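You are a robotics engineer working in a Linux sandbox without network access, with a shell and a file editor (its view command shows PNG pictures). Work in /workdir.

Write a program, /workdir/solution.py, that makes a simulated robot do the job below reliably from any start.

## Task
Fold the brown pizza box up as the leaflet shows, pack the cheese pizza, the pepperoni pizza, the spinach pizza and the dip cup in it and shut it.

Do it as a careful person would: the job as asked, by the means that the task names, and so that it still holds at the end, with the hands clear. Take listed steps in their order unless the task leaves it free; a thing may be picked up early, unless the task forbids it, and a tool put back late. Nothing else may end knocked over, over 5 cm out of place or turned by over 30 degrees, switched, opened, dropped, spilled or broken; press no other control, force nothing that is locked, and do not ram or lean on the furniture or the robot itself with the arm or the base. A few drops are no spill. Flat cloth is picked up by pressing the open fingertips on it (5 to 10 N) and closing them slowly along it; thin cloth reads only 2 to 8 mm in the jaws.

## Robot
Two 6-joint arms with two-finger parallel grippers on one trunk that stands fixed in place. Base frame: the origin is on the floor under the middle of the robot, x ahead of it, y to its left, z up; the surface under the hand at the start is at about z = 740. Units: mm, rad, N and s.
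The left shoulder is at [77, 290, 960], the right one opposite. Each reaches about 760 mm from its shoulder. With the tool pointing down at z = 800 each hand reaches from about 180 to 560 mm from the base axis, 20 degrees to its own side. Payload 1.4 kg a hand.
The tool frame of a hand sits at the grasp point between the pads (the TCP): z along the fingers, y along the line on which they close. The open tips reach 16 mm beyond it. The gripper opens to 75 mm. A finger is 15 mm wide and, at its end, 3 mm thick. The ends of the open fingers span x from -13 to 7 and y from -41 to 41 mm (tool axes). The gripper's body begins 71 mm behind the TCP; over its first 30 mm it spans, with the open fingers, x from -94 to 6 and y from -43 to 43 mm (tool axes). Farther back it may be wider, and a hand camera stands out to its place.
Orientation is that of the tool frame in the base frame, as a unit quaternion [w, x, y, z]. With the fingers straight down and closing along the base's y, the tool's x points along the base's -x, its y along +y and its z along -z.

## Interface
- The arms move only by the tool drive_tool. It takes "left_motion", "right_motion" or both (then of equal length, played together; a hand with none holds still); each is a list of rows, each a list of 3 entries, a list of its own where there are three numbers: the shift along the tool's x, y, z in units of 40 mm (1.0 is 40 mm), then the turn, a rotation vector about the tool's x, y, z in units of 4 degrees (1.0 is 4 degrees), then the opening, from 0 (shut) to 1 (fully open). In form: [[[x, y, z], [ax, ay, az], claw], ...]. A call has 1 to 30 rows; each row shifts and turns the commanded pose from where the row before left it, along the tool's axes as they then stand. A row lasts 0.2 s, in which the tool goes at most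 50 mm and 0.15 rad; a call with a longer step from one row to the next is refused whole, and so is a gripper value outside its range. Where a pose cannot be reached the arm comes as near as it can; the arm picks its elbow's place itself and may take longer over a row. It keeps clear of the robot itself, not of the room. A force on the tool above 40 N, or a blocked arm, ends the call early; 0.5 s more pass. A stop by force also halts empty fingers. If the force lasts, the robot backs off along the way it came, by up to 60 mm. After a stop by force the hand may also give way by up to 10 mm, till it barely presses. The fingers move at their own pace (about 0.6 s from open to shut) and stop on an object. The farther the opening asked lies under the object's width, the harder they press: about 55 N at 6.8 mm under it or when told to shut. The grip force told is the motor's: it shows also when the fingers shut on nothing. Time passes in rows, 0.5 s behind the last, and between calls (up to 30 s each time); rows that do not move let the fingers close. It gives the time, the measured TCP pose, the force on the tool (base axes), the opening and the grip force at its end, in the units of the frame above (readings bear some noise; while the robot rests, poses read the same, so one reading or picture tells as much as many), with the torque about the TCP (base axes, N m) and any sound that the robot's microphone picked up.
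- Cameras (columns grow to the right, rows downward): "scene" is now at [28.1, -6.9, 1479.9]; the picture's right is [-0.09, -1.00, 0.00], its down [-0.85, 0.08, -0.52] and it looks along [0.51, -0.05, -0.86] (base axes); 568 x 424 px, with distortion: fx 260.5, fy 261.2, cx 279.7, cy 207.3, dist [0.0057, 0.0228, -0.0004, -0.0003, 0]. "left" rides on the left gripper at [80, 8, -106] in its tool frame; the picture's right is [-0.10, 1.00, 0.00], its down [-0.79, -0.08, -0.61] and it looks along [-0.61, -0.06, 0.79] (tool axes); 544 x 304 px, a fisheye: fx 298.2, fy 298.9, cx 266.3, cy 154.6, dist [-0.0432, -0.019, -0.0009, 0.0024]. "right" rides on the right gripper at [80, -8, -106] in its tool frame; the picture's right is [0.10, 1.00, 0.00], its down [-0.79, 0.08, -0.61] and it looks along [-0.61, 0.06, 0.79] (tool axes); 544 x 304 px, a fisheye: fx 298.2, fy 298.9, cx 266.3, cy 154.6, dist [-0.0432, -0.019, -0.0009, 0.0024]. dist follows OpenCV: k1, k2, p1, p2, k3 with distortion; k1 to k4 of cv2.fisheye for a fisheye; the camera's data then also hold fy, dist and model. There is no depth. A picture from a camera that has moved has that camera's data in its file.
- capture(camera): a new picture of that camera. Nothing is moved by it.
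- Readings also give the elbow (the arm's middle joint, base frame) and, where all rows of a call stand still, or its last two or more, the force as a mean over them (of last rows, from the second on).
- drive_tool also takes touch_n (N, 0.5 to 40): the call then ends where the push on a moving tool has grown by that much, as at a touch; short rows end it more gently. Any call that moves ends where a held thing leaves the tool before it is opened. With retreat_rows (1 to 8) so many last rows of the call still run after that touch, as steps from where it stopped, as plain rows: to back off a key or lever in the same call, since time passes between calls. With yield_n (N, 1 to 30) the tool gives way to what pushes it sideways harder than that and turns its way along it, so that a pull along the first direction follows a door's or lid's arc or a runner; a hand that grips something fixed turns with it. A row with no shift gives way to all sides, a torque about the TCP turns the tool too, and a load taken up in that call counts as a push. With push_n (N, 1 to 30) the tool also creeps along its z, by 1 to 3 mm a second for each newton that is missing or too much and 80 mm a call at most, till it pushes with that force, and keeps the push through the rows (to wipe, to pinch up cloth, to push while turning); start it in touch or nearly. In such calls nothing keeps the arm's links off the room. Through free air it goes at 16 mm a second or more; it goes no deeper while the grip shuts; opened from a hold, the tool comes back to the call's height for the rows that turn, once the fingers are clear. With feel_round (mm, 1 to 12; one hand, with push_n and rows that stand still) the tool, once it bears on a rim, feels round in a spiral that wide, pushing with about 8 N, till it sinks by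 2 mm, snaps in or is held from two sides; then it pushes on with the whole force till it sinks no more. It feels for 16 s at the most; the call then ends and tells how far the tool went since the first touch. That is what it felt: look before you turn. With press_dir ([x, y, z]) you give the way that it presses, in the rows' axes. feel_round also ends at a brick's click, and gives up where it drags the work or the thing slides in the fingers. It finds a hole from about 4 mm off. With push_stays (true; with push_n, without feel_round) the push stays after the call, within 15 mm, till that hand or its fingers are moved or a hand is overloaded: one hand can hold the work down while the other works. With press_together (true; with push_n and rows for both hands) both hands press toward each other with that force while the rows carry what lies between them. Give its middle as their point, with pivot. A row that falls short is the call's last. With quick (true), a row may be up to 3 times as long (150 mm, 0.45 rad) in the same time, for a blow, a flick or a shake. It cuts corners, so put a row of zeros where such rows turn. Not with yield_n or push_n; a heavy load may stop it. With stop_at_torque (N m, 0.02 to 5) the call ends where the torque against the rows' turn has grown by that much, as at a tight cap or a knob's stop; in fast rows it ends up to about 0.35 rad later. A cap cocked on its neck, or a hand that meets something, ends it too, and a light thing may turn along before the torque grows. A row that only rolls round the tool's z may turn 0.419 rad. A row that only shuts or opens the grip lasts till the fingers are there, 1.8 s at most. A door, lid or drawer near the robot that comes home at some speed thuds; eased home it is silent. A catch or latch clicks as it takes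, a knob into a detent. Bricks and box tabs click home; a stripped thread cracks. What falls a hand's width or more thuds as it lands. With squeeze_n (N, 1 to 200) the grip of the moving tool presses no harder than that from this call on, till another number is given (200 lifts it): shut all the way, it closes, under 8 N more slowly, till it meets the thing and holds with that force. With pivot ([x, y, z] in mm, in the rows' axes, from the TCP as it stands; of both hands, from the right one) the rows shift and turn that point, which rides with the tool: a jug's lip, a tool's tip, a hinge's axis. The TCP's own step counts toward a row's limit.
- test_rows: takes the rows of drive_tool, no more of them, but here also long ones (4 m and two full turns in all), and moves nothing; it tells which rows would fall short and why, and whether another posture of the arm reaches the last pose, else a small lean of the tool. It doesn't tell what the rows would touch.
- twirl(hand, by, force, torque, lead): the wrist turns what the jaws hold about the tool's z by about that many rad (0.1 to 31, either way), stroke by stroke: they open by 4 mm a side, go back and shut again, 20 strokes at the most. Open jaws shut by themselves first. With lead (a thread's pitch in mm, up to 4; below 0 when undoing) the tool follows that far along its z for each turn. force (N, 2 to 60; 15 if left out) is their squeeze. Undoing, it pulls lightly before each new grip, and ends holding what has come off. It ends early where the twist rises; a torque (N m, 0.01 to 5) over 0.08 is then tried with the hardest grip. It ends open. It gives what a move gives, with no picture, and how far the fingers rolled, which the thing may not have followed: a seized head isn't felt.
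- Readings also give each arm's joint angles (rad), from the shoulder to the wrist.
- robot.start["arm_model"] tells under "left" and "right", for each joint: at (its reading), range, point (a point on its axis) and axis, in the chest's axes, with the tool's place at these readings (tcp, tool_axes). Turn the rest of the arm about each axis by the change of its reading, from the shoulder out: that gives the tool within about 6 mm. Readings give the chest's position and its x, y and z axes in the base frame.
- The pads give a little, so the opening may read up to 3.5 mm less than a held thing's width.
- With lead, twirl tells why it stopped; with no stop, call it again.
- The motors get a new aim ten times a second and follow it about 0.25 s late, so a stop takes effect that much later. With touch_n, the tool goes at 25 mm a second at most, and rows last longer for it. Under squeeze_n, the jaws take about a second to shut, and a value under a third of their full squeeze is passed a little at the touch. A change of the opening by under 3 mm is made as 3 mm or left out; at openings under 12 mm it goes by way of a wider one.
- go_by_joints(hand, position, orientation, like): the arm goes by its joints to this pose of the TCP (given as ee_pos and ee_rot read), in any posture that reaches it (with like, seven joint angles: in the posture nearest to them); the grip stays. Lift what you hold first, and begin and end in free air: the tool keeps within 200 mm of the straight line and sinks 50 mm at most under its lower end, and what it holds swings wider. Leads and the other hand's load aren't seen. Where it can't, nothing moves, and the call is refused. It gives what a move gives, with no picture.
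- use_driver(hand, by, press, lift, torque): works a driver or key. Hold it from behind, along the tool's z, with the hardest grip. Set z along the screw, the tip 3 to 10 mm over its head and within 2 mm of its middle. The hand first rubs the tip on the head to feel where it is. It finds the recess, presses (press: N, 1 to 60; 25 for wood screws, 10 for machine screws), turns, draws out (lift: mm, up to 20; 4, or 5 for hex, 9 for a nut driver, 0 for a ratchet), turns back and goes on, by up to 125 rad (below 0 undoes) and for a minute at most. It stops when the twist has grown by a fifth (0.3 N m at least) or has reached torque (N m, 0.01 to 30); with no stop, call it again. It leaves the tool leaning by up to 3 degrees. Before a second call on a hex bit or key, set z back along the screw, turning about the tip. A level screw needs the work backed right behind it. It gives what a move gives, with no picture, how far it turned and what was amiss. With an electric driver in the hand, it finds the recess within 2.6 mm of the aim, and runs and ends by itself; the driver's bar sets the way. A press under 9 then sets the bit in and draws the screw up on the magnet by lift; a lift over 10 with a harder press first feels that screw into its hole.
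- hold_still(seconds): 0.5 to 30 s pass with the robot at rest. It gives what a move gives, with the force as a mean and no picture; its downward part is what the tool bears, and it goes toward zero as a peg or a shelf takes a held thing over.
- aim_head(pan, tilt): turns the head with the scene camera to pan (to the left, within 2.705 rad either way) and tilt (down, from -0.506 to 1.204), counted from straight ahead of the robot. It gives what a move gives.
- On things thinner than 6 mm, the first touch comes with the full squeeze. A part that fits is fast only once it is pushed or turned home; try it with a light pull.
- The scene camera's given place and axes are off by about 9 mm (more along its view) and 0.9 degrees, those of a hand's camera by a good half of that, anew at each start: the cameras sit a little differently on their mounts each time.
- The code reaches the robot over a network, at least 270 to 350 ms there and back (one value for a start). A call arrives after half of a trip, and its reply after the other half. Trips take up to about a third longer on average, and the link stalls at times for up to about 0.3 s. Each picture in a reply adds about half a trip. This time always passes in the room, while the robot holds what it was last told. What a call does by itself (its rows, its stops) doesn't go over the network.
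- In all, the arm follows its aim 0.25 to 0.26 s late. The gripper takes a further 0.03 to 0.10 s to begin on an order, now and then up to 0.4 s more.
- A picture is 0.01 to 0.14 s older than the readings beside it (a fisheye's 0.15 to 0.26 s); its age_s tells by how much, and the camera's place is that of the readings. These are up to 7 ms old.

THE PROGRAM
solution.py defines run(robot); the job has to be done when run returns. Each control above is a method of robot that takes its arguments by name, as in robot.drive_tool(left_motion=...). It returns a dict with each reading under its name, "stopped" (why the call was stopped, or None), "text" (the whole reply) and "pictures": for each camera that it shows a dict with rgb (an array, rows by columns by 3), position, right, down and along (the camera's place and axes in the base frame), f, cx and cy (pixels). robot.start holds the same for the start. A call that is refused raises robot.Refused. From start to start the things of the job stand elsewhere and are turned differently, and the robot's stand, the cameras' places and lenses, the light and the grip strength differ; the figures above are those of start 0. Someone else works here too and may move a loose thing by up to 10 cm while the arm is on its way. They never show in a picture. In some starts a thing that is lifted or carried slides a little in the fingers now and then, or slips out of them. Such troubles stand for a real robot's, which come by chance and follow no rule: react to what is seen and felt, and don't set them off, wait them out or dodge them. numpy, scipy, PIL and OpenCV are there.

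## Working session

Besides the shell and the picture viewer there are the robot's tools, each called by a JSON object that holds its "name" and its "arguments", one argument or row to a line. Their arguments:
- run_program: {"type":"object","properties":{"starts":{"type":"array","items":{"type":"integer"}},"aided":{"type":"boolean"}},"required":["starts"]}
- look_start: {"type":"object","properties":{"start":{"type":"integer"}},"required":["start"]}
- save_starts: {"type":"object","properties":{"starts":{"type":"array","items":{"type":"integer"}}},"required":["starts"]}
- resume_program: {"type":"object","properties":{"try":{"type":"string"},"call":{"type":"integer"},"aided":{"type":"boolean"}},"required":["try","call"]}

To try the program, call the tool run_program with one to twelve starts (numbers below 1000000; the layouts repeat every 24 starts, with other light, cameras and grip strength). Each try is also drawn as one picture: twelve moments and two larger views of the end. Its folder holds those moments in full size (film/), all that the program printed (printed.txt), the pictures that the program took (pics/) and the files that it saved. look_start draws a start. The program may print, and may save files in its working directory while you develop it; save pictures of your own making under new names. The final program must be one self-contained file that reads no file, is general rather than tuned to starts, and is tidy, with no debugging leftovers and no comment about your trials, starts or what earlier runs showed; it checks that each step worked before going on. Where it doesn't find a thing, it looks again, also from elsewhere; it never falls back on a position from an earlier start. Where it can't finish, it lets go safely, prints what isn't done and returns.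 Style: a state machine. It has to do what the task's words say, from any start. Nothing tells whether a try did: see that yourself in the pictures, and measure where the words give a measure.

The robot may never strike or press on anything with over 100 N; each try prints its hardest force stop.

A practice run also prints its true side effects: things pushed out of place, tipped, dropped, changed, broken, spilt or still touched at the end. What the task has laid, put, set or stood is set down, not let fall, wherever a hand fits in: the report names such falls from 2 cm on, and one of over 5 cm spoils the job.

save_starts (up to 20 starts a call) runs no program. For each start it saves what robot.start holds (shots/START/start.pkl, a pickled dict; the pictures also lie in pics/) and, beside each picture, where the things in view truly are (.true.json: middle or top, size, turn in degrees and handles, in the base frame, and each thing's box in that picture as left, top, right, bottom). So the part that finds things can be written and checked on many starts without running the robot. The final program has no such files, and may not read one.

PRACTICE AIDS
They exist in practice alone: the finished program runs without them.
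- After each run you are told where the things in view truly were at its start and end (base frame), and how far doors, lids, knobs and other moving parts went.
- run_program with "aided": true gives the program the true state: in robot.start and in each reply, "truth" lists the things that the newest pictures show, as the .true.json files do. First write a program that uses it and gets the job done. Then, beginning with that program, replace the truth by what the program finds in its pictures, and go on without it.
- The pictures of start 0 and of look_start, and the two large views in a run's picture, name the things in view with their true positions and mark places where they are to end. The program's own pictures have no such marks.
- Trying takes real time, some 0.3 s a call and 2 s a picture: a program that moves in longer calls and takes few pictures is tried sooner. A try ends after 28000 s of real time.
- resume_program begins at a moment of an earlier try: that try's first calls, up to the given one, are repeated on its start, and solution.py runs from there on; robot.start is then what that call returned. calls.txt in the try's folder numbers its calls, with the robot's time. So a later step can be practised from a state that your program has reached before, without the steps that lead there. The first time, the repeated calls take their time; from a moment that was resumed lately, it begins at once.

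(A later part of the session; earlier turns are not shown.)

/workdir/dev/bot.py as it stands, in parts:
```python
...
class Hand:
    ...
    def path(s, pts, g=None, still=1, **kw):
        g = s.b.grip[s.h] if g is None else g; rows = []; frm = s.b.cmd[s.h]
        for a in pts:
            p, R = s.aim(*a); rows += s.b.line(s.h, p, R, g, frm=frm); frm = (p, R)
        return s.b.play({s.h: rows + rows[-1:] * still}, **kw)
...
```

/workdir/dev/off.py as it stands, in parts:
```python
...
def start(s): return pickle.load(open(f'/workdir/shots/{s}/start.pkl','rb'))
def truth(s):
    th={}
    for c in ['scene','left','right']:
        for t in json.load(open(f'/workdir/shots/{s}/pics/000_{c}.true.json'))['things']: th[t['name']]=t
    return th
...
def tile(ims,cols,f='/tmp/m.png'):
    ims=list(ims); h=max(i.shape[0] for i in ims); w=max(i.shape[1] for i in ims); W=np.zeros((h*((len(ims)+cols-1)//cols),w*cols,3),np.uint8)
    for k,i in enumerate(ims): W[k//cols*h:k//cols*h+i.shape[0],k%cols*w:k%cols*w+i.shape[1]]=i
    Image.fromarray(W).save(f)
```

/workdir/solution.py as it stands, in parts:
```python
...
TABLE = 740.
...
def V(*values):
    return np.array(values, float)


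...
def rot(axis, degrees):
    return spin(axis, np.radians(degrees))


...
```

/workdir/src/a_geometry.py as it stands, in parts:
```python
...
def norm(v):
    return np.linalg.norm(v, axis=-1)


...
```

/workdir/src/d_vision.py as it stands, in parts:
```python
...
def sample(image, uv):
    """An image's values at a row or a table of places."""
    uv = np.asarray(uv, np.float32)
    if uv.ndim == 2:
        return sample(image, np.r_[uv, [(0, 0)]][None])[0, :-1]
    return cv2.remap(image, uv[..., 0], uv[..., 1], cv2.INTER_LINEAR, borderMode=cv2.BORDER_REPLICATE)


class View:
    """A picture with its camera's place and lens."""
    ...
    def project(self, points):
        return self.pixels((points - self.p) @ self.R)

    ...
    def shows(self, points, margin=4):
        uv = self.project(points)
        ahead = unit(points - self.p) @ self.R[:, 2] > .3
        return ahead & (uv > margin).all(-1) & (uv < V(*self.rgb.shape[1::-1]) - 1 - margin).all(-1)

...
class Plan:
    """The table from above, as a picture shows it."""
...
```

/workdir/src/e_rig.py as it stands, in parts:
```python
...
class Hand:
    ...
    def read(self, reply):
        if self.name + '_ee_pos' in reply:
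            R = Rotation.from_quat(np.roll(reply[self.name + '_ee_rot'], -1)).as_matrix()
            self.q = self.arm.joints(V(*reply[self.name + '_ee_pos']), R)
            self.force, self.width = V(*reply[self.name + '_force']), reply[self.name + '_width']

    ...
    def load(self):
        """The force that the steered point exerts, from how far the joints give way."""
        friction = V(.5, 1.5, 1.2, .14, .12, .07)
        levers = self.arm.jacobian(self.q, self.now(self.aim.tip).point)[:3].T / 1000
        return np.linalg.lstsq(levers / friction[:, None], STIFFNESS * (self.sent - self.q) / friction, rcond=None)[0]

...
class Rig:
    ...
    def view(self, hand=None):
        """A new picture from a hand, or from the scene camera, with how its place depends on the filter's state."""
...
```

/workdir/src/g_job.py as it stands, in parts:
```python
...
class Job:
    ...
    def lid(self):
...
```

```bash
cd /workdir; cat src/g_job.py; cat dev/hook.py dev/b.sh dev/fake.py /tmp/t.py /tmp/w.py dev/off.py
```

```text
# ---------------------------------------------------------------- the job

class Job:
    """The state machine: each state is a method that gives the name of the next."""

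    def __init__(self, robot):
        self.rig = Hands(robot)

    def step(self, state):
        return getattr(self, state)()

    def overview(self):
        """Clears the view and looks at the table with the scene camera."""
        for hand in self.rig.hands:
            self.rig.park(hand)
        return self.rig.view()

    def survey(self):
        rig = self.rig
        for hand in rig.hands:
            rig.park(hand, afresh=True)
        view = rig.view()
        rig.box = Plan(view).search([Box(450, -84 * side, yaw, side) for side in (1, -1) for yaw in range(-48, 49, 3)], 400)
        rig.unsettle(30, 4)
        if not rig.fit(view):
            raise Trouble('the blank is not found')
        plan = Plan(view)
        rig.table_edge, rig.leaflet_edge = plan.table_edge(), plan.leaflet_edge()
        return 'calibrate'

    def calibrate(self):
        for hand in self.rig.hands:
            self.rig.calibrate(hand)
            self.rig.park(hand)
        return 'centre'

    def centre(self):
        rig = self.rig
        view = self.overview()
        if not rig.fit(view):
            raise Trouble('the blank is not found')
        plan, box = Plan(view), rig.box
        rig.table_edge = plan.table_edge()
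        room = plan.room(box, rig.table_edge)
        goals = [box.moved(x, y, 0) for x in range(365, 426, 5) for y in range(-200, 201, 6)]

        def cost(goal):
            way = [box.moved(*(box.centre + (goal.centre - box.centre) * share)[:2], box.yaw * (1 - share)) for share in (.33, .67, 1)]
            gaps = [sample(room, plan.cells(step.centre + Box.POINT @ step.axes.T)[None, :, ::-1]).min() for step in way]
            return (abs(goal.centre[0] - 395) + abs(goal.centre[1] + 84 * box.lid_side) / 2
                    + 6 * max(23 - abs(goal.centre[0] - rig.table_edge - 133), 0) + 4 * max(45 - gaps[-1], 0) + 20 * max(10 - min(gaps), 0))
        goal = min(goals, key=cost)
        if cost(box) < cost(goal) + 20 and abs(box.yaw) < 3:
            return 'sides'
        rig.drag(goal, [[(x, y) for x in range(-70, 71, 20) for y in rows] for rows in ((-70, -40), (230, 260))])
        return 'centre'

    def raise_panel(self, name, edges, spots, angle):
        """Takes a panel up at one of these points of its edge and bends it over, while the other hand presses on one of the spots."""
        rig = self.rig
        creases = [Crease(rig.box, name, V(*edge, 0)) for edge in edges]
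        options = [(abs(lean) / 12, hand, crease.scoop(sign, lean, angle, crease.at(0, crease.width + 10)[0] < rig.table_edge))
                   for hand in rig.hands for crease in creases for lean in (0, -14, 14) for sign in (1, -1)]
        team = rig.team(options, spots, [rig.box.folded({name: a}) for a in (45, 90, angle)])
        rig.bend(*team, press=28, dwell=15)
        rig.box.angles[name] = .66 * (angle - 11)

    def turn_ear(self, name, angle):
        rig = self.rig
        toward = PANELS[name][2][1]
        crease = Crease(rig.box, name, V(138 * np.sign(PANELS[name][3][0, 0]), 127 * toward, 0))
        options = [((lean / 20) ** 2, hand, crease.roll(sign, lean, angle, .66 * (angle - 11))) for hand in rig.hands
                   for lean in (0, -12, 12, -24, 24) for sign in (1, -1)]
        spots = [(x, y) for x in range(-40, 41, 20) for y in ((0, 20, 40, 60, 80) if toward < 0 else (-50, -30, 200, 230, 260, 290))]
        team = rig.team(options, spots, [rig.box.folded({name: a}) for a in (90, angle)], grip=.8)
        rig.bend(*team, press=16, dwell=15)
        rig.box.angles[name] = .66 * (angle - 11)

    def inspect(self, name):
        rig = self.rig
        for hand in rig.hands:
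            aims, q = rig.viewpoints(hand, [rig.box.at(0, 0, 30), rig.box.place(name, V(*PANELS[name][3].mean(0), 0))], (250,))
            rig.look_from(hand, max(aims, key=lambda aim: -(aim.R @ hand.mount[1])[2, 2])); show('rest')
            rig.park(hand)
        self.overview()
        rig.box.angles.update(true_angles(self, False))
        rig.box = rig.box.moved(*true_pose(self) + V(-2.8, 1.4, 0))

    def sides(self):
        for name, sign in (('far side', 1), ('near side', -1)):
            if self.rig.box.angles[name] < 76:
                self.raise_panel(name, [(140 * sign, y) for y in (-60, -30, 0, 30, 60)], [(x * sign, y) for x in range(-35, 26, 15) for y in range(-80, 81, 20)], 135)
                self.inspect(name)
                return 'sides'
        return 'front_ears'

    def front_ears(self):
        for name in ('far front ear', 'near front ear'):
            if self.rig.box.angles[name] < 60:
                self.turn_ear(name, 150)
                self.inspect(name)
                return 'front_ears'
        return 'front'

    def front(self):
        rig = self.rig
        angles = rig.box.angles
        fronts = [Front(rig.box, x) for x in (0, -15, 15)]
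        spots = [(x, y) for x in range(-40, 41, 20) for y in range(-10, 61, 14)]
        boxes = [rig.box.folded({'front wall': 90, 'wall top': a, 'inner wall': a}) for a in (30, 50)]
        if sum(angles[name] for name in ('front wall', 'wall top', 'inner wall')) < 85:
            options = [(abs(lean) / 12 + k / 2, hand, front.scoop(sign, lean)) for hand in rig.hands for k, front in enumerate(fronts) for lean in (0, -14, 14) for sign in (1, -1)]
            rig.bend(*rig.team(options, spots, boxes, grip=.8), press=18, dwell=10)
            angles.update({'front wall': 52, 'wall top': 47, 'inner wall': 2})
            self.inspect('front wall')
            return 'front'
        options = [(abs(lean) / 12 + k / 2, hand, front.tuck(sign, lean)) for hand in rig.hands for k, front in enumerate(fronts) for lean in (0, -14, 14) for sign in (1, -1)]
        spots = [(x, y) for x in range(-40, 41, 20) for y in (60, 80, 120, 160)]
        rig.bend(*rig.team(options, spots, boxes, grip=.8), press=20, dwell=1)
        angles.update({'front wall': 90, 'wall top': 90, 'inner wall': 90})
        self.inspect('front wall')
        say('clicks', rig.clicks)
        return 'seat'

    def seat(self):
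        """Presses the inner wall right down, with the open fingertips a little askew so that one is sure to meet its top."""
        rig = self.rig
        aims = [(hand, Aim(rig.box.at(0, -91, 52), plumb(way * rig.box.axes[:, 1]), .8)) for hand in rig.hands for way in (1, -1)]
        hand, aim = min(aims, key=lambda pair: rig.strain(pair[0], pair[1:]) + norm(pair[1].point - pair[0].arm.base) / 100)
        rig.press(hand, aim, 34)
        rig.view(hand); show('pressed')
        rig.let_up(hand)
        self.inspect('front wall')
        return 'back_ears'

    def back_ears(self):
        for name in ('far back ear', 'near back ear'):
            if self.rig.box.angles[name] < 60:
                self.turn_ear(name, 150)
                self.inspect(name)
                return 'back_ears'
        return 'wings'

    def wings(self):
        for name, sign in (('far wing', 1), ('near wing', -1)):
            if self.rig.box.angles[name] < 84:
                self.raise_panel(name, [(127.7 * sign, y) for y in (215, 240, 265, 290)], [(x * sign, y) for x in range(-35, 26, 15) for y in range(170, 311, 20)], 165)
                self.inspect(name)
                return 'wings'
        return 'flap'

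    def flap(self):
        self.raise_panel('flap', [(x, 367) for x in (-30, 0, 30)], [(x, y) for x in range(-40, 41, 20) for y in range(195, 271, 15)], 94)
        self.inspect('flap')
        return 'lid'

    def lid(self):
        rig = self.rig
        options = [(abs(lean) / 12, hand, Lid(rig.box).lift(sign, lean)) for hand in rig.hands for lean in (0, -14, 14) for sign in (1, -1)]
        spots = [(x, y) for x in (-20, 0, 20) for y in (-20, -10, 0)]
        boxes = [rig.box.folded({'back wall': a, 'lid': b}) for a, b in ((45, 30), (90, 28))]
        rig.bend(*rig.team(options, spots, boxes, grip=.8), press=15, dwell=5)
        rig.box.angles.update({'back wall': 50, 'lid': 12})
        self.inspect('lid')
        return 'shut' if rig.box.angles['back wall'] > 30 else None

    def shut(self):
        rig = self.rig
        box = rig.box
        pusher, guide = rig.hands[::box.lid_side]
        lid = Lid(box)
        style = min(itertools.product((1, -1), (0, -12, 12)), key=lambda style: rig.strain(pusher, [lid.lower(*style, a) for a in (lid.slope, 110, 170)]))
        aims = [lid.lower(*style, slope) for slope in np.linspace(lid.slope, 165, 23)]
        stop = lid.guide(197, 36, 0, 20)
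        rig.travel(guide, lid.guide(220, 36, 0, 20))
        rig.move(guide, stop, speed=5)
        rig.travel(pusher, aims[0].shifted(130 * lid.out))
        rig.move(pusher, aims[0].shifted(15 * lid.out))
        rig.follow({pusher: aims, guide: [stop.but(force=-aim.force * [1, 1, 0]) for aim in aims]}, speed=8, still=2)
        slope = lambda: lid.slope_at(pusher.now(pusher.aim.tip).point)
        for _ in range(4):
            say('slope', slope())
            if slope() > 163.5: break
            rig.move(pusher, pusher.aim.shifted(-(165.5 - slope()) * .8 * Z), speed=3, still=2)
        rig.move(guide, lid.guide(212, 36, 0, 20), lid.guide(218, 57), speed=6, still=2)
        rig.view(guide); show('beside')
        held = pusher.aim
        for way in ([(204, 57, 0), (192, 57, 3)], [(178, 57, 6)]):
            part = [lid.guide(*row) for row in way]
            rig.follow({guide: part, pusher: [held.but(force=held.force[2] * Z - aim.force) for aim in part]}, speed=4, still=2)
            rig.view(guide); show('tuck'); say('slope', slope())
        for extra in (5, 10, 14, 18):
            aim, back = lid.guide(180, 53, 6), lid.lower(*style, 173)
            rig.follow({guide: [aim], pusher: [back.but(force=(back.force[2] - extra) * Z - aim.force)]}, speed=3, still=2)
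            rig.view(guide); show('down'); say('slope', slope())
            if slope() > 171.5: break
        held = pusher.aim
        rig.follow({guide: [guide.aim.shifted(4 * Z, force=0 * Z), guide.aim.shifted(4 * Z - 25 * lid.out, force=0 * Z)], pusher: [held.but(force=held.force[2] * Z)] * 2}, speed=6)
        rig.view(guide); show('free'); say('slope', slope())
        top = lid.guide(160, 50)
        rig.move(guide, guide.aim.shifted(45 * Z), top.shifted(45 * Z), speed=12)
        rig.move(guide, top.shifted(10 * Z, force=-4 * Z), top.but(force=-12 * Z), speed=5, still=3)
        rig.view(guide); show('press')
        rig.wait(20)
        rig.move(pusher, held.shifted(4 * Z, force=0 * Z), held.shifted(20 * lid.out + 40 * Z, force=0 * Z), speed=8)
        rig.view(guide); show('one')
        rig.let_up(guide)
        rig.view(guide); show('let go')
        rig.wait(20)
        rig.view(guide); show('later')
        rig.view(); show('later')


# ---- development only
import pickle, base64, sys, traceback
np.set_printoptions(precision=1, suppress=True, linewidth=200)
TRUE = {}
def true_name(n, side):
    n = n[16:].replace('lid wing', 'wing').replace('lid flap', 'flap')
    for a, b in (('left ', 'near '), ('right ', 'far '))  if side > 0 else (('left ', 'far '), ('right ', 'near ')):
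        if n.startswith(a): return b + n[len(a):]
    return n
class Spy:
    def __init__(s, robot, n): s.r = robot; s.start = robot.start; s.n = n; s.Refused = robot.Refused; s.last = robot.start; s.take(robot.start); s.log = open('detail.txt', 'a')
    def take(s, r):
        for t in r.get('truth', []): TRUE[t['name']] = dict(t, call=s.n)
    def __getattr__(s, name):
        def call(**kw):
            r = getattr(s.r, name)(**kw); s.n += 1; s.take(r); s.last = r; s.clock = r.get('clock', getattr(s, '_c', 0)); s._c = s.clock
            for l in r.get('text', '').split('\n'):
                if 'leant' in l or l.startswith('heard'): print(f'#{s.n}', l)
            return r
        if name.startswith('_'): raise AttributeError(name)
        return call
def true_angles(job, fresh=True):
    return {true_name(n, job.rig.box.lid_side): t['now'] for n, t in TRUE.items() if 'now' in t and (not fresh or t['call'] == job.rig.robot.n)}
def true_pose(job):
    t = TRUE['brown pizza box']; return V(*t['centre'][:2], t['yaw'] if job.rig.box.lid_side > 0 else t['yaw'] % 360 - 180)
JOB = None
def say(*a): print(f'#{JOB.rig.robot.n}', *a)
def tell(hand, tag=''):
    b = JOB.rig.box; now = hand.now(hand.aim.tip)
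    say(tag, hand.name[0], 'tip', (now.point - b.centre) @ b.axes, 'off', (now.point - hand.aim.point) @ b.axes, 'load', hand.load() @ b.axes, 'F', hand.force, 'w', hand.width)
def show(tag=''):
    if not TRUE: return
    new = {k: round(v) for k, v in true_angles(JOB).items() if abs(v - SHOWN.get(k, 0)) > 1.5}; SHOWN.update(new)
    say(tag, 'TRUE', true_pose(JOB), TRUE['brown pizza box']['tilt'], new)
SHOWN = {}
_view = Rig.view
def view_hook(self, hand=None):
    v = _view(self, hand)
    if JOB.rig.box is not None:
        pickle.dump(dict(p=v.p, R=v.R, depends=v.depends, noise=v.noise, doubt=self.doubt, box=self.box.__dict__, true=true_angles(JOB, False) if TRUE else None, fresh=true_angles(JOB) if TRUE else None,
                         pose=true_pose(JOB) if TRUE else None, rgb=v.rgb, f=v.f, c=v.c, dist=v.dist, fisheye=v.fisheye), open(f'view{self.robot.n:04d}.pkl', 'wb'))
    return v
Rig.view = view_hook
_fit = Rig.fit
def fit_hook(self, view, *a, **k):
    ok = _fit(self, view, *a, **k); b = self.box
    say('fit', 'hand' if view.fisheye else 'scene', f'{view.share:.2f}', V(*b.centre[:2], b.yaw), 'err', V(*b.centre[:2], b.yaw) - true_pose(JOB) if 'brown pizza box' in TRUE else '')
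    return ok
Rig.fit = fit_hook
_follow = Rig.follow
def follow_hook(self, plans, *a, **k):
    try: _follow(self, plans, *a, **k)
    finally:
        who = sys._getframe(1); who = who.f_back if who.f_code.co_name in ('move', 'work') else who
        for hand in plans:
            b = self.box; now = hand.now(hand.aim.tip)
            print(f'#{self.robot.n}', who.f_code.co_name, hand.name[0], 'aim', (hand.aim.point - b.centre) @ b.axes, 'off', (now.point - hand.aim.point) @ b.axes, 'f', hand.aim.force @ b.axes, 'load', hand.load() @ b.axes, 'F', hand.force @ b.axes, 'w', hand.width, self.robot.last.get('heard', ''), *[l for l in self.robot.last['text'].split('\n') if 'leant' in l], file=self.robot.log, flush=True)
Rig.follow = follow_hook
class Pk(pickle.Pickler):
    def persistent_id(s, o): return 'robot' if isinstance(o, Spy) else ('cls', o.__name__) if isinstance(o, type) and globals().get(o.__name__) is o and o.__name__ != 'Rotation' else None
def run(robot):
    global JOB
    import io
    if RESUME:
        class Un(pickle.Unpickler):
            def persistent_load(s, k): return spy if k == 'robot' else globals()[k[1]]
        spy = Spy(robot, RESUME[0]); JOB, state, old = Un(io.BytesIO(base64.b64decode(RESUME[1]))).load(); TRUE.update({k: v for k, v in old.items() if k not in TRUE}); state = FIRST or state; JOB.rig.__dict__.setdefault('clicks', 0)
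    else:
        spy = Spy(robot, 0); JOB = Job(spy); state = 'survey'
    count = 0
    while state and state != LAST and (count := count + 1) <= MOST:
        try: state = JOB.step(state)
        except Exception: traceback.print_exc(limit=-3, file=sys.stdout); return
        Pk(open(f'ck{spy.n:04d}.pkl', 'wb')).dump((JOB, state, TRUE)); say(f'== next {state} t={spy.clock}')
#!/bin/bash
# b.sh [stop-before-state] [run-dir call [first-state]]
cd /workdir; cat src/[a-z]_*.py dev/hook.py > solution.py
python3 - "$@" >> solution.py <<'P'
import sys,base64,glob,os
print('MOST =',os.environ.get('MOST',99)); print('PEEK =',os.environ.get('PEEK',0))
a=sys.argv[1:]+['']*4
print(f'LAST = {a[0]!r}; FIRST = {a[3]!r}')
if a[1]: print(f'RESUME = ({int(a[2])}, {base64.b64encode(open(glob.glob(f"/workdir/runs/{a[1]}*/ck{int(a[2]):04d}.pkl")[0],"rb").read())!r})')
else: print('RESUME = None')
P
python3 -c "compile(open('/workdir/solution.py').read(),'s','exec')"
exec(open('/workdir/dev/off.py').read())
import io
class Fake:
    """Kinematic stand-in: goes where it is told."""
    def __init__(s): s.n=0; s.t=0; s.start=start(4); s.job=None; s.worst=99
    def bind(s,job):
        s.job=job; s.pose={h.name:h.arm.pose(h.sent) for h in job.rig.hands}; s.grip={h.name:h.aim.grip for h in job.rig.hands}
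    def reply(s):
        r={'stopped':None,'text':'','clock':s.t}
        for h in s.job.rig.hands:
            p,R=s.pose[h.name]; r[h.name+'_ee_pos']=p; r[h.name+'_ee_rot']=np.roll(Rotation.from_matrix(R).as_quat(),1); r[h.name+'_width']=max(75*s.grip[h.name],2.5)
            pt,Rt=h.true_pose(h.arm.joints(p,R)); low=min((pt+Rt@V(2,y*s.grip[h.name],16))[2] for y in (-37.5,37.5)); r[h.name+'_force']=[0,0,8 if low<742 else 0]
        return r
    def drive_tool(s,**k):
        s.n+=1; n=max(len(v) for a,v in k.items() if a.endswith('_motion')); s.t+=.2*n+.85
        for i in range(n):
            for h in HANDS:
                if h+'_motion' in k:
                    d,w,g=k[h+'_motion'][i]; p,R=s.pose[h]; assert norm(V(*d))*40<=50 and norm(np.radians(V(*w)*4))<=.15,(d,w)
                    s.pose[h]=(p+R@V(*d)*40,R@rotmat(np.radians(V(*w)*4))); s.grip[h]=g
            b=[h.balls(h.arm.joints(*s.pose[h.name]),s.grip[h.name],GUARD) for h in s.job.rig.hands]; g=gap(*b)
            if g<9: print('   guard',s.n,i,round(g))
        return s.reply()
    def hold_still(s,seconds): s.n+=1; s.t+=seconds; return s.reply()
    def go_by_joints(s,hand,position,orientation): s.n+=1; return s.reply()
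def load(run,call):
    fake=Fake()
    class Un(pickle.Unpickler):
        def persistent_load(s,k): return fake if k=='robot' else globals()[k[1]]
    job,state,TR=Un(open(glob.glob(f'/workdir/runs/{run}*/ck{call:04d}.pkl')[0],'rb')).load(); fake.bind(job); job.rig.__dict__.setdefault('clicks',0); return job,state
def say(*a): print(*a)
def show(*a): pass
Rig.view=lambda s,h=None: None
_now=Hand.now
Hand.now=lambda s,tip=TIPS,grip=None: s.aim.by_tip(tip).but(force=0*Z) if hasattr(s,'aim') else _now(s,tip,grip)
Rig.felt=lambda *a: None
PEEK=0
exec(open('/workdir/dev/fake.py').read())
job,state=load('066',562)
def insp(self,name):
    for h in self.rig.hands: self.rig.park(h)
Job.inspect=insp
while state:
    t=time.time(); state=job.step(state); print(state,job.rig.robot.t,time.time()-t)
exec(open('/workdir/dev/off.py').read())
rows={}; N=[t.name for t in THINGS]
for s in range(24):
    T=truth(s); v=View(start(s)['pictures']['scene'])
    for kind,p,*f in sight(v):
        n=min(N,key=lambda n:norm(V(*T[n]['centre'][:2])-p[:2])); d=norm(V(*T[n]['centre'][:2])-p[:2])
        rows.setdefault((kind,n if d<36 else 'false'),[]).append([s,*p[:2],*f])
np.set_printoptions(precision=2)
for k,r in sorted(rows.items()):
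    r=np.array(r); print(k,len(r)); r=r[np.argsort(-r[:,3])]
    if k[1]!=k[0]: print(r[:6].round(2).tolist())
    else: print('  score',r[:,3]); print('  off',r[:,4]); print('  miss',sorted(set(range(24))-set(r[:,0])))
import json, glob, pickle, time, os
from PIL import Image
for f in sorted(glob.glob('/workdir/src/[a-z]_*.py')): exec(open(f).read())
np.set_printoptions(precision=1, suppress=True, linewidth=200)
def loadpic(f):
    d=json.load(open(f.replace('.png','.json'))); d['rgb']=np.array(Image.open(f).convert('RGB')); return d
def start(s): return pickle.load(open(f'/workdir/shots/{s}/start.pkl','rb'))
def truth(s):
    th={}
    for c in ['scene','left','right']:
        for t in json.load(open(f'/workdir/shots/{s}/pics/000_{c}.true.json'))['things']: th[t['name']]=t
    return th
def truebox(t):
    y=t['yaw']; return Box(*t['centre'][:2],y,1) if abs(y)<90 else Box(*t['centre'][:2],y%360-180,-1)
def draw(v,box,sc=2):
    im=cv2.resize(v.rgb,None,fx=sc,fy=sc,interpolation=cv2.INTER_CUBIC); idx,pt,n,backed=v.outline(box); uv=v.project(pt)
    for p,k in zip(uv,backed): cv2.circle(im,(int((p[0]+.5)*sc),int((p[1]+.5)*sc)),1,(0,255,255) if k else (255,0,255),-1)
    return im
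def tile(ims,cols,f='/tmp/m.png'):
    ims=list(ims); h=max(i.shape[0] for i in ims); w=max(i.shape[1] for i in ims); W=np.zeros((h*((len(ims)+cols-1)//cols),w*cols,3),np.uint8)
    for k,i in enumerate(ims): W[k//cols*h:k//cols*h+i.shape[0],k%cols*w:k%cols*w+i.shape[1]]=i
    Image.fromarray(W).save(f)
```

```bash
cd /workdir; cat > /tmp/c.py <<'E'
exec(open('/workdir/dev/off.py').read())
N=[t.name for t in THINGS]; ims=[]
for s in range(24):
    T=truth(s); v=View(start(s)['pictures']['scene'])
    for n in N:
        c=V(*T[n]['centre']); g=np.stack(np.meshgrid(np.arange(55,-55,-1.),np.arange(55,-55,-1.),[0],indexing='ij'),-1)[:,:,0]+V(c[0],c[1],768)
        ims.append(sample(v.rgb,v.project(g)))
tile(ims,12)
E
python3 /tmp/c.py; cat dev/angles.py; python3 -c "
import json;print(json.dumps(json.load(open('/workdir/shots/4/pics/000_scene.true.json')))[:2500])"
```

```text
exec(open('/workdir/dev/off.py').read())
def lv(run,n):
    d=pickle.load(open(glob.glob(f'/workdir/runs/{run}*/view{int(n):04d}.pkl')[0],'rb'))
    v=View(dict(rgb=d['rgb'],position=d['p'],right=d['R'][:,0],down=d['R'][:,1],along=d['R'][:,2],f=d['f'][0],fy=d['f'][1],cx=d['c'][0],cy=d['c'][1],dist=d['dist'],model='fisheye' if d['fisheye'] else ''))
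    v.d=d; return v
def tbox(v): 
    a=dict.fromkeys(NAMES,0.); a.update({k:x for k,x in v.d['true'].items() if k in a}); p=v.d['pose']+V(-2.8,1.4,0); return Box(*p,1,a)
if __name__=='__main__':
  ims=[]
  for run,ns,names in [('038',(125,129,131),['far side','far front ear','far back ear']),('038',(152,156,158),['near side','near front ear','near back ear']),('039',(177,181,183),['far front ear']),('039',(203,207,209),['near front ear']),
     ('042',(251,255,257),['front wall','wall top','inner wall']),('042',(289,293,295),['front wall','wall top','inner wall']),('048',(288,292,294),['front wall','wall top','inner wall']),('050',(358,363,365),['far back ear']),('050',(385,389,391),['near back ear']),
     ('061',(434,438,440),['far wing']),('061',(473,477,479),['near wing']),('066',(515,519,521),['flap']),('066',(556,560,562),['back wall','lid']),('067',(590,594,596),['back wall','lid','flap'])]:
    vs=[]
    for n in ns:
        try: vs.append(lv(run,n))
        except IndexError: print('no',run,n)
    T=tbox(vs[-1]); out=[]
    for v in vs:
        share,move,_=v.register(T.folded({}),np.diag(np.repeat([3.,.7],3)**2),skip=names,reaches=(7,4,3)); out.append(f'{share:.2f}')
    print(run,names,[round(T.angles[n]) for n in names],out)
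    for use in ([vs[-1]],[vs[0],vs[-1]],[vs[1],vs[-1]]):
        t=time.time(); g=[T.folded({n:(T.angles[n]+12)*k for n in names}) for k in (0,.5,1)]
        b=fold_to_fit(use,g,names,(25,12,6,3,1.5)); v=use[0]
        print('    ',[round(float(b.angles[n]-T.angles[n]),1) for n in names],f'{time.time()-t:.1f}s',end='')
        if v.fisheye: ims.append(draw(v,b,1))
    print()
  tile(ims[:15],3); tile(ims[15:],3,'/tmp/m2.png')
{"time_s": 0.0, "things": [{"name": "brown pizza box", "centre": [466.0, -72.0, 741.0], "size": [183.0, 193.0, 3.0], "yaw": 5.0, "tilt": 0, "foot_top_z": [740.0, 743.0], "box": [272, 183, 340, 237]}, {"name": "cheese pizza", "centre": [469.0, 381.0, 760.0], "size": [55.0, 55.0, 17.0], "yaw": -53.0, "tilt": 0, "foot_top_z": [752.0, 769.0], "box": [151, 193, 169, 210]}, {"name": "brown pizza box inside", "top": [466.0, -70.0, 743.0], "size": [156.0, 156.0], "yaw": 5.0}, {"name": "pepperoni pizza", "centre": [594.0, -483.0, 760.0], "size": [55.0, 55.0, 17.0], "yaw": 113.0, "tilt": 0, "foot_top_z": [752.0, 769.0], "box": [419, 166, 437, 182]}, {"name": "spinach pizza", "centre": [548.0, 441.0, 760.0], "size": [55.0, 55.0, 17.0], "yaw": 27.0, "tilt": 0, "foot_top_z": [752.0, 769.0], "box": [138, 174, 157, 189]}, {"name": "dip cup", "centre": [498.0, -454.0, 762.0], "size": [46.0, 46.0, 20.0], "yaw": 73.0, "tilt": 0, "foot_top_z": [752.0, 772.0], "box": [419, 190, 435, 205]}, {"name": "brown pizza box left front ear", "centre": [362.0, -204.0, 741.0], "handles": [[374.0, -226.0, 741.0]], "moves": "turns", "axis": [-1.0, -0.09, 0.0], "pivot": [359.0, -175.0, 741.0], "now": -0.0, "shut_open": [90.0, 0.0], "box": [339, 232, 361, 247]}, {"name": "brown pizza box left side", "centre": [351.0, -82.0, 741.0], "moves": "turns", "axis": [-0.09, 1.0, 0.0], "pivot":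 [375.0, -80.0, 741.0], "now": 0.0, "shut_open": [90.0, 0.0], "box": [276, 232, 342, 251]}, {"name": "brown pizza box front wall", "centre": [477.0, -192.0, 741.0], "moves": "turns", "axis": [-1.0, -0.09, 0.0], "pivot": [475.0, -168.0, 741.0], "now": -0.0, "shut_open": [90.0, 0.0], "box": [329, 182, 356, 233]}, {"name": "brown pizza box wall top", "centre": [479.0, -219.0, 741.0], "moves": "turns", "axis": [-1.0, -0.09, 0.0], "pivot": [479.0, -216.0, 741.0], "now": -0.0, "shut_open": [90.0, 0.0], "box": [346, 183, 358, 230]}, {"name": "brown pizza box inner wall", "centre": [482.0, -246.0, 741.0], "handles": [[483.0, -261.0, 741.0]], "moves": "turns", "axis": [-1.0, -0.09, 0.0], "pivot": [480.0, -222.0, 741.0], "now": 0.0, "shut_open": [90.0, 0.0], "box": [347, 183, 373, 230]}, {"name": "brown pizza box left back ear", "centre": [340.0, 37.0, 741.0], "handles": [[347.0, 59.0, 741.0]], "moves": "turns", "axis": [1.0, 0.09, 0.0], "pivot": [341.0, 10.0, 741.0], "now": 0.0, "shut_open": [90.0, 0.0], "box": [259, 238, 278, 252]}, {"name": "brown pizza box right front ear", "centre": [592.0, -183.0, 741.0], "handles":
```

View /tmp/m.png

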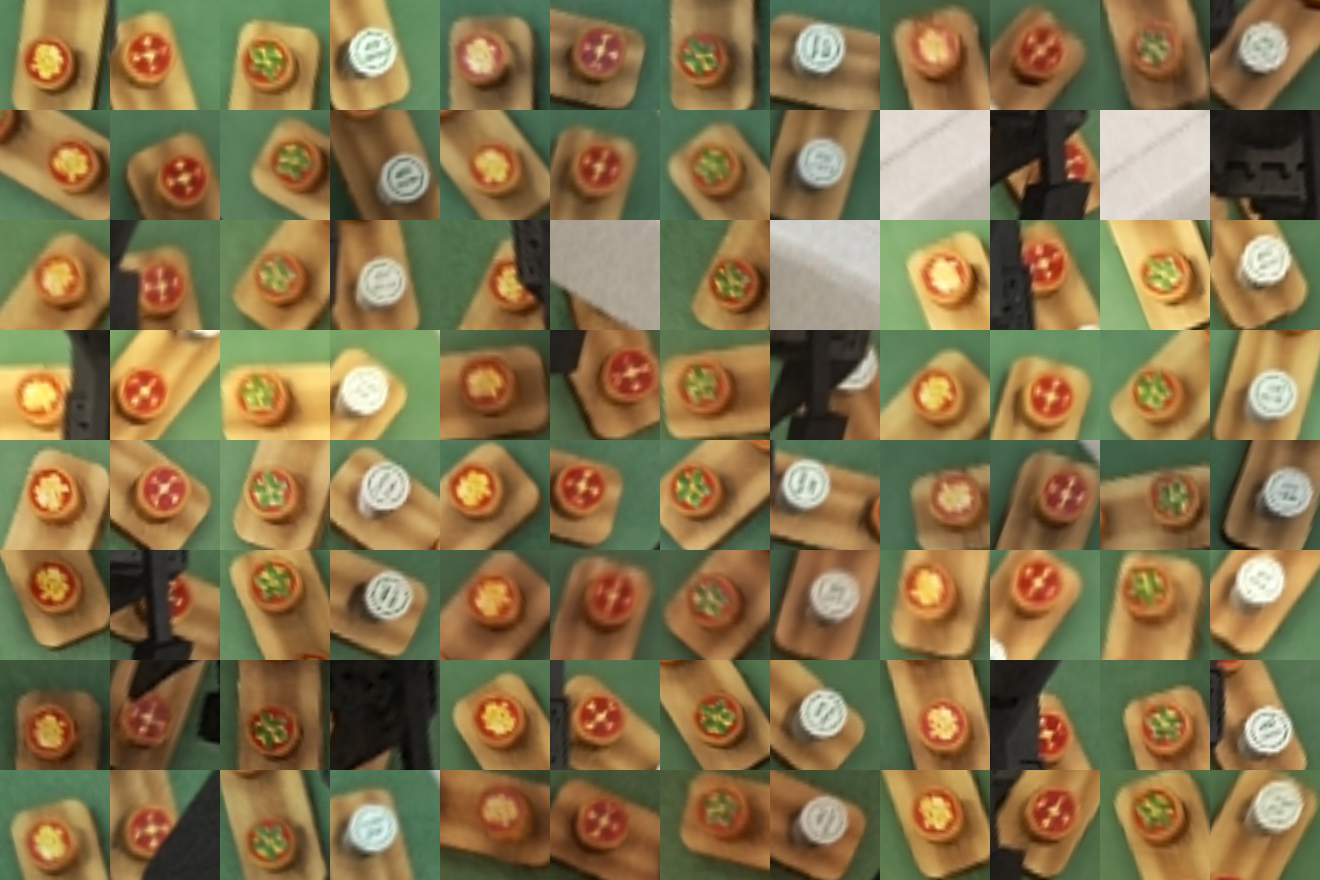

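{"name": "save_starts", "arguments": {
  "starts": [24,25,26,27,28,30,32,33,34,35,36,37,38,39,40,41,43,44,46,47]
}}

```text
shots/24: start.pkl, pics/000_scene.true.json, pics/000_right.true.json, pics/000_left.true.json
shots/25: start.pkl, pics/000_scene.true.json, pics/000_right.true.json, pics/000_left.true.json
shots/26: start.pkl, pics/000_scene.true.json, pics/000_right.true.json, pics/000_left.true.json
shots/27: start.pkl, pics/000_scene.true.json, pics/000_right.true.json, pics/000_left.true.json
shots/28: start.pkl, pics/000_scene.true.json, pics/000_right.true.json, pics/000_left.true.json
shots/30: start.pkl, pics/000_scene.true.json, pics/000_right.true.json, pics/000_left.true.json
shots/32: start.pkl, pics/000_scene.true.json, pics/000_right.true.json, pics/000_left.true.json
shots/33: start.pkl, pics/000_scene.true.json, pics/000_right.true.json, pics/000_left.true.json
shots/34: start.pkl, pics/000_scene.true.json, pics/000_right.true.json, pics/000_left.true.json
shots/35: start.pkl, pics/000_scene.true.json, pics/000_right.true.json, pics/000_left.true.json
shots/36: start.pkl, pics/000_scene.true.json, pics/000_right.true.json, pics/000_left.true.json
shots/37: start.pkl, pics/000_scene.true.json, pics/000_right.true.json, pics/000_left.true.json
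shots/38: start.pkl, pics/000_scene.true.json, pics/000_right.true.json, pics/000_left.true.json
shots/39: start.pkl, pics/000_scene.true.json, pics/000_right.true.json, pics/000_left.true.json
shots/40: start.pkl, pics/000_scene.true.json, pics/000_right.true.json, pics/000_left.true.json
shots/41: start.pkl, pics/000_scene.true.json, pics/000_right.true.json, pics/000_left.true.json
shots/43: start.pkl, pics/000_scene.true.json, pics/000_right.true.json, pics/000_left.true.json
shots/44: start.pkl, pics/000_scene.true.json, pics/000_right.true.json, pics/000_left.true.json
shots/46: start.pkl, pics/000_scene.true.json, pics/000_right.true.json, pics/000_left.true.json
shots/47: start.pkl, pics/000_scene.true.json, pics/000_right.true.json, pics/000_left.true.json
```

```bash
cd /workdir; ls shots | wc -l; cat > /tmp/c.py <<'E'
exec(open('/workdir/dev/off.py').read())
np.set_printoptions(precision=2)
N=[t.name for t in THINGS]; F={n:[] for n in N}
S=sorted(int(os.path.basename(d)) for d in glob.glob('/workdir/shots/[0-9]*'))
cell=2.5
grid = np.stack(np.meshgrid(np.arange(180, 900, cell), np.arange(-780, 780, cell), [TABLE + 27], indexing='ij'), -1)[:, :, 0]
RAD=(4,8,12,16,20,24,28,34)
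data=[]
for s in S:
    T=truth(s); v=View(start(s)['pictures']['scene']); P=Plan(v)
    ref=np.median(np.log(P.rgb[P.green&(P.GRID[...,0]>350)&(P.GRID[...,0]<750)&(abs(P.GRID[...,1])<600)]+6),0)
    L=np.log(sample(v.rgb,v.project(grid))+12.).astype(np.float32)-ref.astype(np.float32)
    C=np.dstack([L[...,0]-L[...,1],L[...,2]-L[...,1],L[...,1]])
    data.append((s,C,{n:V(*T[n]['centre'][:2]) for n in N if n in T},sample(v.hidden,v.project(grid)),v.shows(grid,8),ref))
pickle.dump(data,open('/tmp/wares.pkl','wb'))
print(np.array([d[-1] for d in data]).std(0))
E
python3 /tmp/c.py
```

```text
44
[0.14 0.14 0.14]
```

```bash
cd /workdir; cat > /tmp/d.py <<'E'
exec(open('/workdir/dev/off.py').read())
np.set_printoptions(precision=2)
data=pickle.load(open('/tmp/wares.pkl','rb')); N=[t.name for t in THINGS]; cell=2.5
RAD=(5,11,20,25,35)
def kern(r):
    g=np.hypot(*np.mgrid[-17:18,-17:18])*cell; k=np.exp(-.5*((g-r)/(3 if r<15 else 1.8))**2); return (k/k.sum()).astype(np.float32)
def feats(C):
    m=np.stack([cv2.filter2D(C,-1,kern(r)) for r in RAD],2); s=np.stack([cv2.filter2D(C*C,-1,kern(r)) for r in RAD],2)
    return m,np.sqrt(np.maximum(s-m*m,0))
P={n:[] for n in N}
for s,C,T,hid,shown,ref in data:
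    m,sd=feats(C)
    for n,c in T.items():
        i,j=((c-V(180,-780))/cell).round().astype(int)
        if hid[i-16:i+17,j-16:j+17].mean()>.1 or s in (5,7,10,16,18,21): continue
        w=np.s_[i-9:i+10,j-9:j+10]
        sc=(m[w][...,2,0]+m[w][...,3,0]*.5-m[w][...,4,0]-sd[w][...,2,0]-sd[w][...,3,0]) if 'pizza' in n else m[w][...,1,1]+m[w][...,2,1]+m[w][...,2,2]+m[w][...,1,2]
        a,b=np.unravel_index(sc.argmax(),sc.shape); P[n].append(np.r_[m[w][a,b].T.ravel(),sd[w][a,b].T.ravel()])
for n in N:
    A=np.array(P[n]); print(n,len(A)); print(np.median(A,0).reshape(6,-1)); print((np.percentile(A,90,axis=0)-np.percentile(A,10,axis=0)).reshape(6,-1)/2.5)
E
python3 /tmp/d.py
```

```text
cheese pizza 37
[[ 0.45  0.55  0.78  0.68  0.52]
 [-0.3  -0.24 -0.35 -0.24 -0.18]
 [ 0.43  0.32 -0.12 -0.02  0.  ]
 [ 0.05  0.13  0.09  0.07  0.15]
 [ 0.08  0.11  0.11  0.09  0.1 ]
 [ 0.07  0.21  0.15  0.14  0.25]]
[[0.04 0.05 0.09 0.05 0.04]
 [0.14 0.14 0.14 0.04 0.02]
 [0.08 0.09 0.12 0.09 0.08]
 [0.01 0.03 0.03 0.02 0.05]
 [0.03 0.05 0.06 0.02 0.03]
 [0.02 0.04 0.04 0.04 0.04]]
pepperoni pizza 25
[[ 0.84  0.97  0.89  0.69  0.53]
 [-0.15 -0.15 -0.21 -0.2  -0.16]
 [-0.18 -0.4  -0.24 -0.08 -0.11]
 [ 0.18  0.16  0.12  0.08  0.16]
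 [ 0.07  0.09  0.08  0.08  0.11]
 [ 0.32  0.28  0.17  0.15  0.24]]
[[0.07 0.09 0.07 0.05 0.03]
 [0.11 0.15 0.09 0.03 0.03]
 [0.12 0.13 0.12 0.12 0.08]
 [0.03 0.03 0.03 0.01 0.03]
 [0.04 0.04 0.02 0.03 0.03]
 [0.04 0.04 0.03 0.06 0.05]]
spinach pizza 38
[[ 0.29  0.4   0.7   0.64  0.49]
 [-0.36 -0.31 -0.32 -0.23 -0.18]
 [ 0.15  0.06 -0.12 -0.01 -0.  ]
 [ 0.07  0.15  0.11  0.08  0.16]
 [ 0.1   0.12  0.11  0.08  0.11]
 [ 0.12  0.16  0.14  0.16  0.26]]
[[0.05 0.05 0.07 0.05 0.04]
 [0.1  0.09 0.09 0.03 0.02]
 [0.08 0.08 0.08 0.06 0.06]
 [0.02 0.04 0.03 0.01 0.04]
 [0.04 0.03 0.05 0.02 0.03]
 [0.03 0.03 0.03 0.04 0.05]]
dip cup 34
[[ 0.25  0.25  0.3   0.4   0.44]
 [ 0.25  0.25  0.21  0.09 -0.08]
 [ 0.45  0.49  0.44  0.15 -0.05]
 [ 0.01  0.01  0.04  0.08  0.18]
 [ 0.01  0.02  0.04  0.1   0.06]
 [ 0.07  0.06  0.08  0.21  0.19]]
[[0.02 0.02 0.03 0.03 0.06]
 [0.03 0.03 0.04 0.03 0.02]
 [0.08 0.1  0.1  0.08 0.08]
 [0.01 0.   0.01 0.03 0.06]
 [0.01 0.   0.01 0.02 0.02]
 [0.03 0.03 0.05 0.06 0.04]]
```

```bash
cd /workdir; cat > /tmp/d.py <<'E'
exec(open('/workdir/dev/off.py').read())
np.set_printoptions(precision=1)
data=pickle.load(open('/tmp/wares.pkl','rb')); N=[t.name for t in THINGS]; cell=2.5
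g=np.hypot(*np.mgrid[-14:15,-14:15])*cell
K=[((g>=a)&(g<b)).astype(np.float32) for a,b in ((0,12),(18,22),(23,27))]; K=[k/k.sum() for k in K]
TP={N[0]:[(.51,-.26,.37,.1),(.8,-.36,-.13,.08),(.67,-.23,-.01,.06)],N[1]:[(.92,-.15,-.32,.17),(.89,-.21,-.24,.11),(.68,-.2,-.07,.07)],
    N[2]:[(.35,-.33,.1,.12),(.72,-.33,-.13,.1),(.63,-.22,0,.07)],N[3]:[(.25,.25,.47,.01),(.29,.22,.45,.03),(.4,.09,.15,.08)]}
tol=V([.06,.13,.11,.035],[.08,.13,.12,.035],[.06,.05,.11,.03])
R={n:[] for n in N}
for s,C,T,hid,shown,ref in data:
    F=[]
    for k in K:
        m=cv2.filter2D(C,-1,k); F.append(np.dstack([m,np.sqrt(abs(cv2.filter2D(C[...,0]**2,-1,k)-m[...,0]**2))]))
    F=np.stack(F,2)
    xy=np.stack(np.meshgrid(np.arange(180,900,cell),np.arange(-780,780,cell),indexing='ij'),-1)
    for n in N:
        if n not in T: continue
        E=(((F-np.array(TP[n]))/tol)**2).sum((2,3))+1e3*~shown
        near=norm(xy-T[n])<32; i,j=((T[n]-V(180,-780))/cell).round().astype(int)
        o=np.where(norm(xy-T[n])<50,1e9,E); at=np.unravel_index(o.argmin(),o.shape)
        who=[k for k,m in enumerate(N) if m in T and norm(T[m]-xy[at])<40]
        R[n].append((s,E[near].min(),o.min(),who[0] if who else -1,hid[i-12:i+13,j-12:j+13].mean()>.05 or s in(5,7)))
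for n in N:
    A=np.array(R[n]); B=A[A[:,4]==0]; print(n,len(B),'true',np.sort(B[:,1])[::-1][:12],B[np.argsort(-B[:,1])[:4],0],'\n false',np.sort(A[:,2])[:10],A[np.argsort(A[:,2])[:10],3],'margin',np.sort(B[:,2]-B[:,1])[:6])
E
python3 /tmp/d.py
```

```text
cheese pizza 41 true [45.9 36.2 20.2 16.6 15.8 15.1 13.1 12.7 12.2 11.4 11.4 11.1] [15. 39. 47. 38.] 
 false [10.8 13.1 13.7 15.1 15.5 16.7 17.2 17.2 17.3 17.5] [2. 2. 2. 2. 2. 2. 2. 2. 2. 2.] margin [-21.7 -11.2   2.    4.    6.    6.4]
pepperoni pizza 26 true [36.9 35.1 21.9 18.  17.7 15.2 15.1 14.8 14.  13.8 12.7 11.4] [28. 34. 36. 47.] 
 false [ 5.4 15.  23.9 24.  25.4 25.5 26.4 28.4 28.9 29.2] [-1.  0.  0.  0.  0.  0.  0.  0.  0.  0.] margin [-31.5 -11.1  10.9  14.7  16.3  16.7]
spinach pizza 42 true [17.3 13.6 13.3 12.6  9.3  8.9  8.8  8.5  8.3  7.9  7.7  7.7] [35. 18. 36. 39.] 
 false [ 7.9 11.6 11.9 12.7 14.  14.1 14.7 14.9 15.5 17.1] [0. 0. 0. 0. 0. 0. 0. 0. 0. 0.] margin [-0.6  0.8  4.5  6.1  7.   7.3]
dip cup 38 true [51.8  8.1  6.3  6.   3.5  3.4  2.7  2.6  2.6  2.4  2.3  2.3] [28. 47. 22.  3.] 
 false [2.6 3.  3.3 3.3 3.5 3.5 3.6 3.7 3.7 3.8] [-1. -1. -1. -1. -1. -1. -1. -1. -1. -1.] margin [-48.7  -1.6  -1.1   0.9   0.9   1. ]
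```

```bash
cd /workdir; cat > src/d_wares.py <<'E'


# ---------------------------------------------------------------- the things to be packed

CIRCLE = rot(Z, np.arange(0, 360, 7.5))[:, :, 0]


@dataclass(frozen=True)
class Thing:
    """A round thing with a disc on its top, a pizza's sauce or the cup's lid. Its colours are those of the middle, the disc's rim,
    what is next to that and what is round about, each as redness, blueness, brightness and unevenness."""
    name: str
    width: float
    height: float
    disc: float         # the disc's radius
    level: float        # its height over the foot
    contrast: tuple     # weights of redness, blueness and brightness that set it off
    colours: tuple


THINGS = (Thing('cheese pizza', 55, 17, 22.3, 15, (1, -.2, -.3), ((.51, -.26, .37, .1), (.8, -.36, -.13, .08), (.67, -.23, 0, .06), (.45, -.15, 0, .15))),
          Thing('pepperoni pizza', 55, 17, 22.3, 15, (1, -.2, -.3), ((.92, -.15, -.32, .17), (.89, -.21, -.24, .11), (.68, -.2, -.07, .07), (.45, -.15, 0, .15))),
          Thing('spinach pizza', 55, 17, 22.3, 15, (1, -.2, -.3), ((.35, -.33, .1, .12), (.72, -.33, -.13, .1), (.63, -.22, 0, .07), (.45, -.15, 0, .15))),
          Thing('dip cup', 46, 20, 23, 20, (0, .7, .4), ((.25, .25, .47, .01), (.29, .22, .45, .03), (.4, .09, .15, .08), (.4, -.1, -.05, .15))))


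def colours(view, points):
    """Redness, blueness and brightness at these points: logarithms, counted from those of the table."""
    plan = Plan(view)
    near = view.shows(plan.GRID) & (abs(plan.GRID[..., 0] - 550) < 200) & (abs(plan.GRID[..., 1]) < 650)
    table = np.median(np.log(plan.rgb[plan.green & near] + 6), 0)
    shown = np.log(sample(view.rgb, view.project(points)) + 12.) - table
    return (shown @ V([1, 0, 0], [-1, -1, 1], [0, 1, 0])).astype(np.float32)


def sightings(view, thing, height=27., cell=2.5):
    """The places, likeliest first, at which a view shows the thing's colours, each with its misfit."""
    grid = np.stack(np.meshgrid(np.arange(150, 900, cell), np.arange(-780, 780, cell), [TABLE + height], indexing='ij'), -1)[:, :, 0]
    shown, radius, rings = colours(view, grid), np.hypot(*np.mgrid[-15:16, -15:16]) * cell, []
    shown = cv2.GaussianBlur(shown, (0, 0), 2.4 / cell) if view.fisheye else shown
    for inner, outer in ((0, 12), (18, 22), (23, 27), (32, 37)):
        ring = ((radius >= inner) & (radius < outer)).astype(np.float32)
        mean, square = (cv2.filter2D(image, -1, ring / ring.sum()) for image in (shown, shown[..., 0] ** 2))
        rings.append(np.dstack([mean, np.sqrt(abs(square - mean[..., 0] ** 2))]))
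    leeway = V([.05, .12, .07, .04], [.07, .12, .09, .04], [.05, .05, .07, .03], [.2, .07, .15, .15])

    def misfit(kind):
        off = np.stack(rings, 2) - kind.colours
        return (((off - off[:, :, :3].mean(2, keepdims=True) * [.3, .3, .7, 0]) / leeway) ** 2).sum((2, 3)).astype(np.float32)

    own, best = misfit(thing), cv2.erode(np.min([misfit(kind) for kind in THINGS], 0), np.ones((25, 25)))
    found = (own == cv2.erode(own, np.ones((25, 25)))) & (own < best + 6) & (own < 70) & view.shows(grid, 8)
    return sorted(zip((2 * own - best)[found], grid[found]), key=lambda pair: pair[0])
E
cat > /tmp/w.py <<'E'
exec(open('/workdir/dev/off.py').read())
S=sorted(int(os.path.basename(d)) for d in glob.glob('/workdir/shots/[0-9]*')); ims=[]; R={t.name:[] for t in THINGS}
for s in S:
    T=truth(s); v=View(start(s)['pictures']['scene'])
    for t in THINGS:
        c=V(*T[t.name]['centre']) if t.name in T else V(0,0,0); f=sightings(v,t)
        tr=[e for e,p in f if norm((p-c)[:2])<32]; fa=[e for e,p in f if norm((p-c)[:2])>=32]
        R[t.name].append((s,min(tr+[99]),min(fa+[99])))
        if min(tr+[99])>min(min(fa+[99]),25) and t.name in T:
            g=np.stack(np.meshgrid(np.arange(55,-55,-1.),np.arange(55,-55,-1.),[0],indexing='ij'),-1)[:,:,0]+V(c[0],c[1],768)
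            im=sample(v.rgb,v.project(g)).copy(); cv2.putText(im,f'{s} {min(tr+[99]):.0f} {min(fa+[99]):.0f}',(2,12),0,.4,(255,255,0)); ims.append(im)
for n,r in R.items():
    r=np.array(r); print(n,np.sort(r[:,1])[::4],'false',np.sort(r[:,2])[:8])
tile(ims,11)
E
time python3 /tmp/w.py
```

```text
cheese pizza [ 2.3  5.   6.2  6.8  7.2  8.4  9.9 10.3 11.5 12.3 29. ] false [22.  25.  25.4 25.6 27.7 28.  28.5 28.8]
pepperoni pizza [ 3.6  5.   6.3  7.5  9.3 13.2 15.9 18.  21.8 99.  99. ] false [10.6 19.6 23.8 23.9 28.3 41.6 99.  99. ]
spinach pizza [ 2.2  3.9  4.2  4.9  5.3  5.7  6.2  8.   8.2  9.4 12.2] false [15.2 24.5 25.  25.1 27.7 27.7 28.1 29.6]
dip cup [ 0.6  0.9  1.2  1.4  1.6  1.8  2.2  2.4  3.   3.7 99. ] false [3.  6.8 7.5 7.5 8.4 8.4 8.5 8.8]
real	1m7.832s
user	1m3.247s
sys	0m4.621s
```

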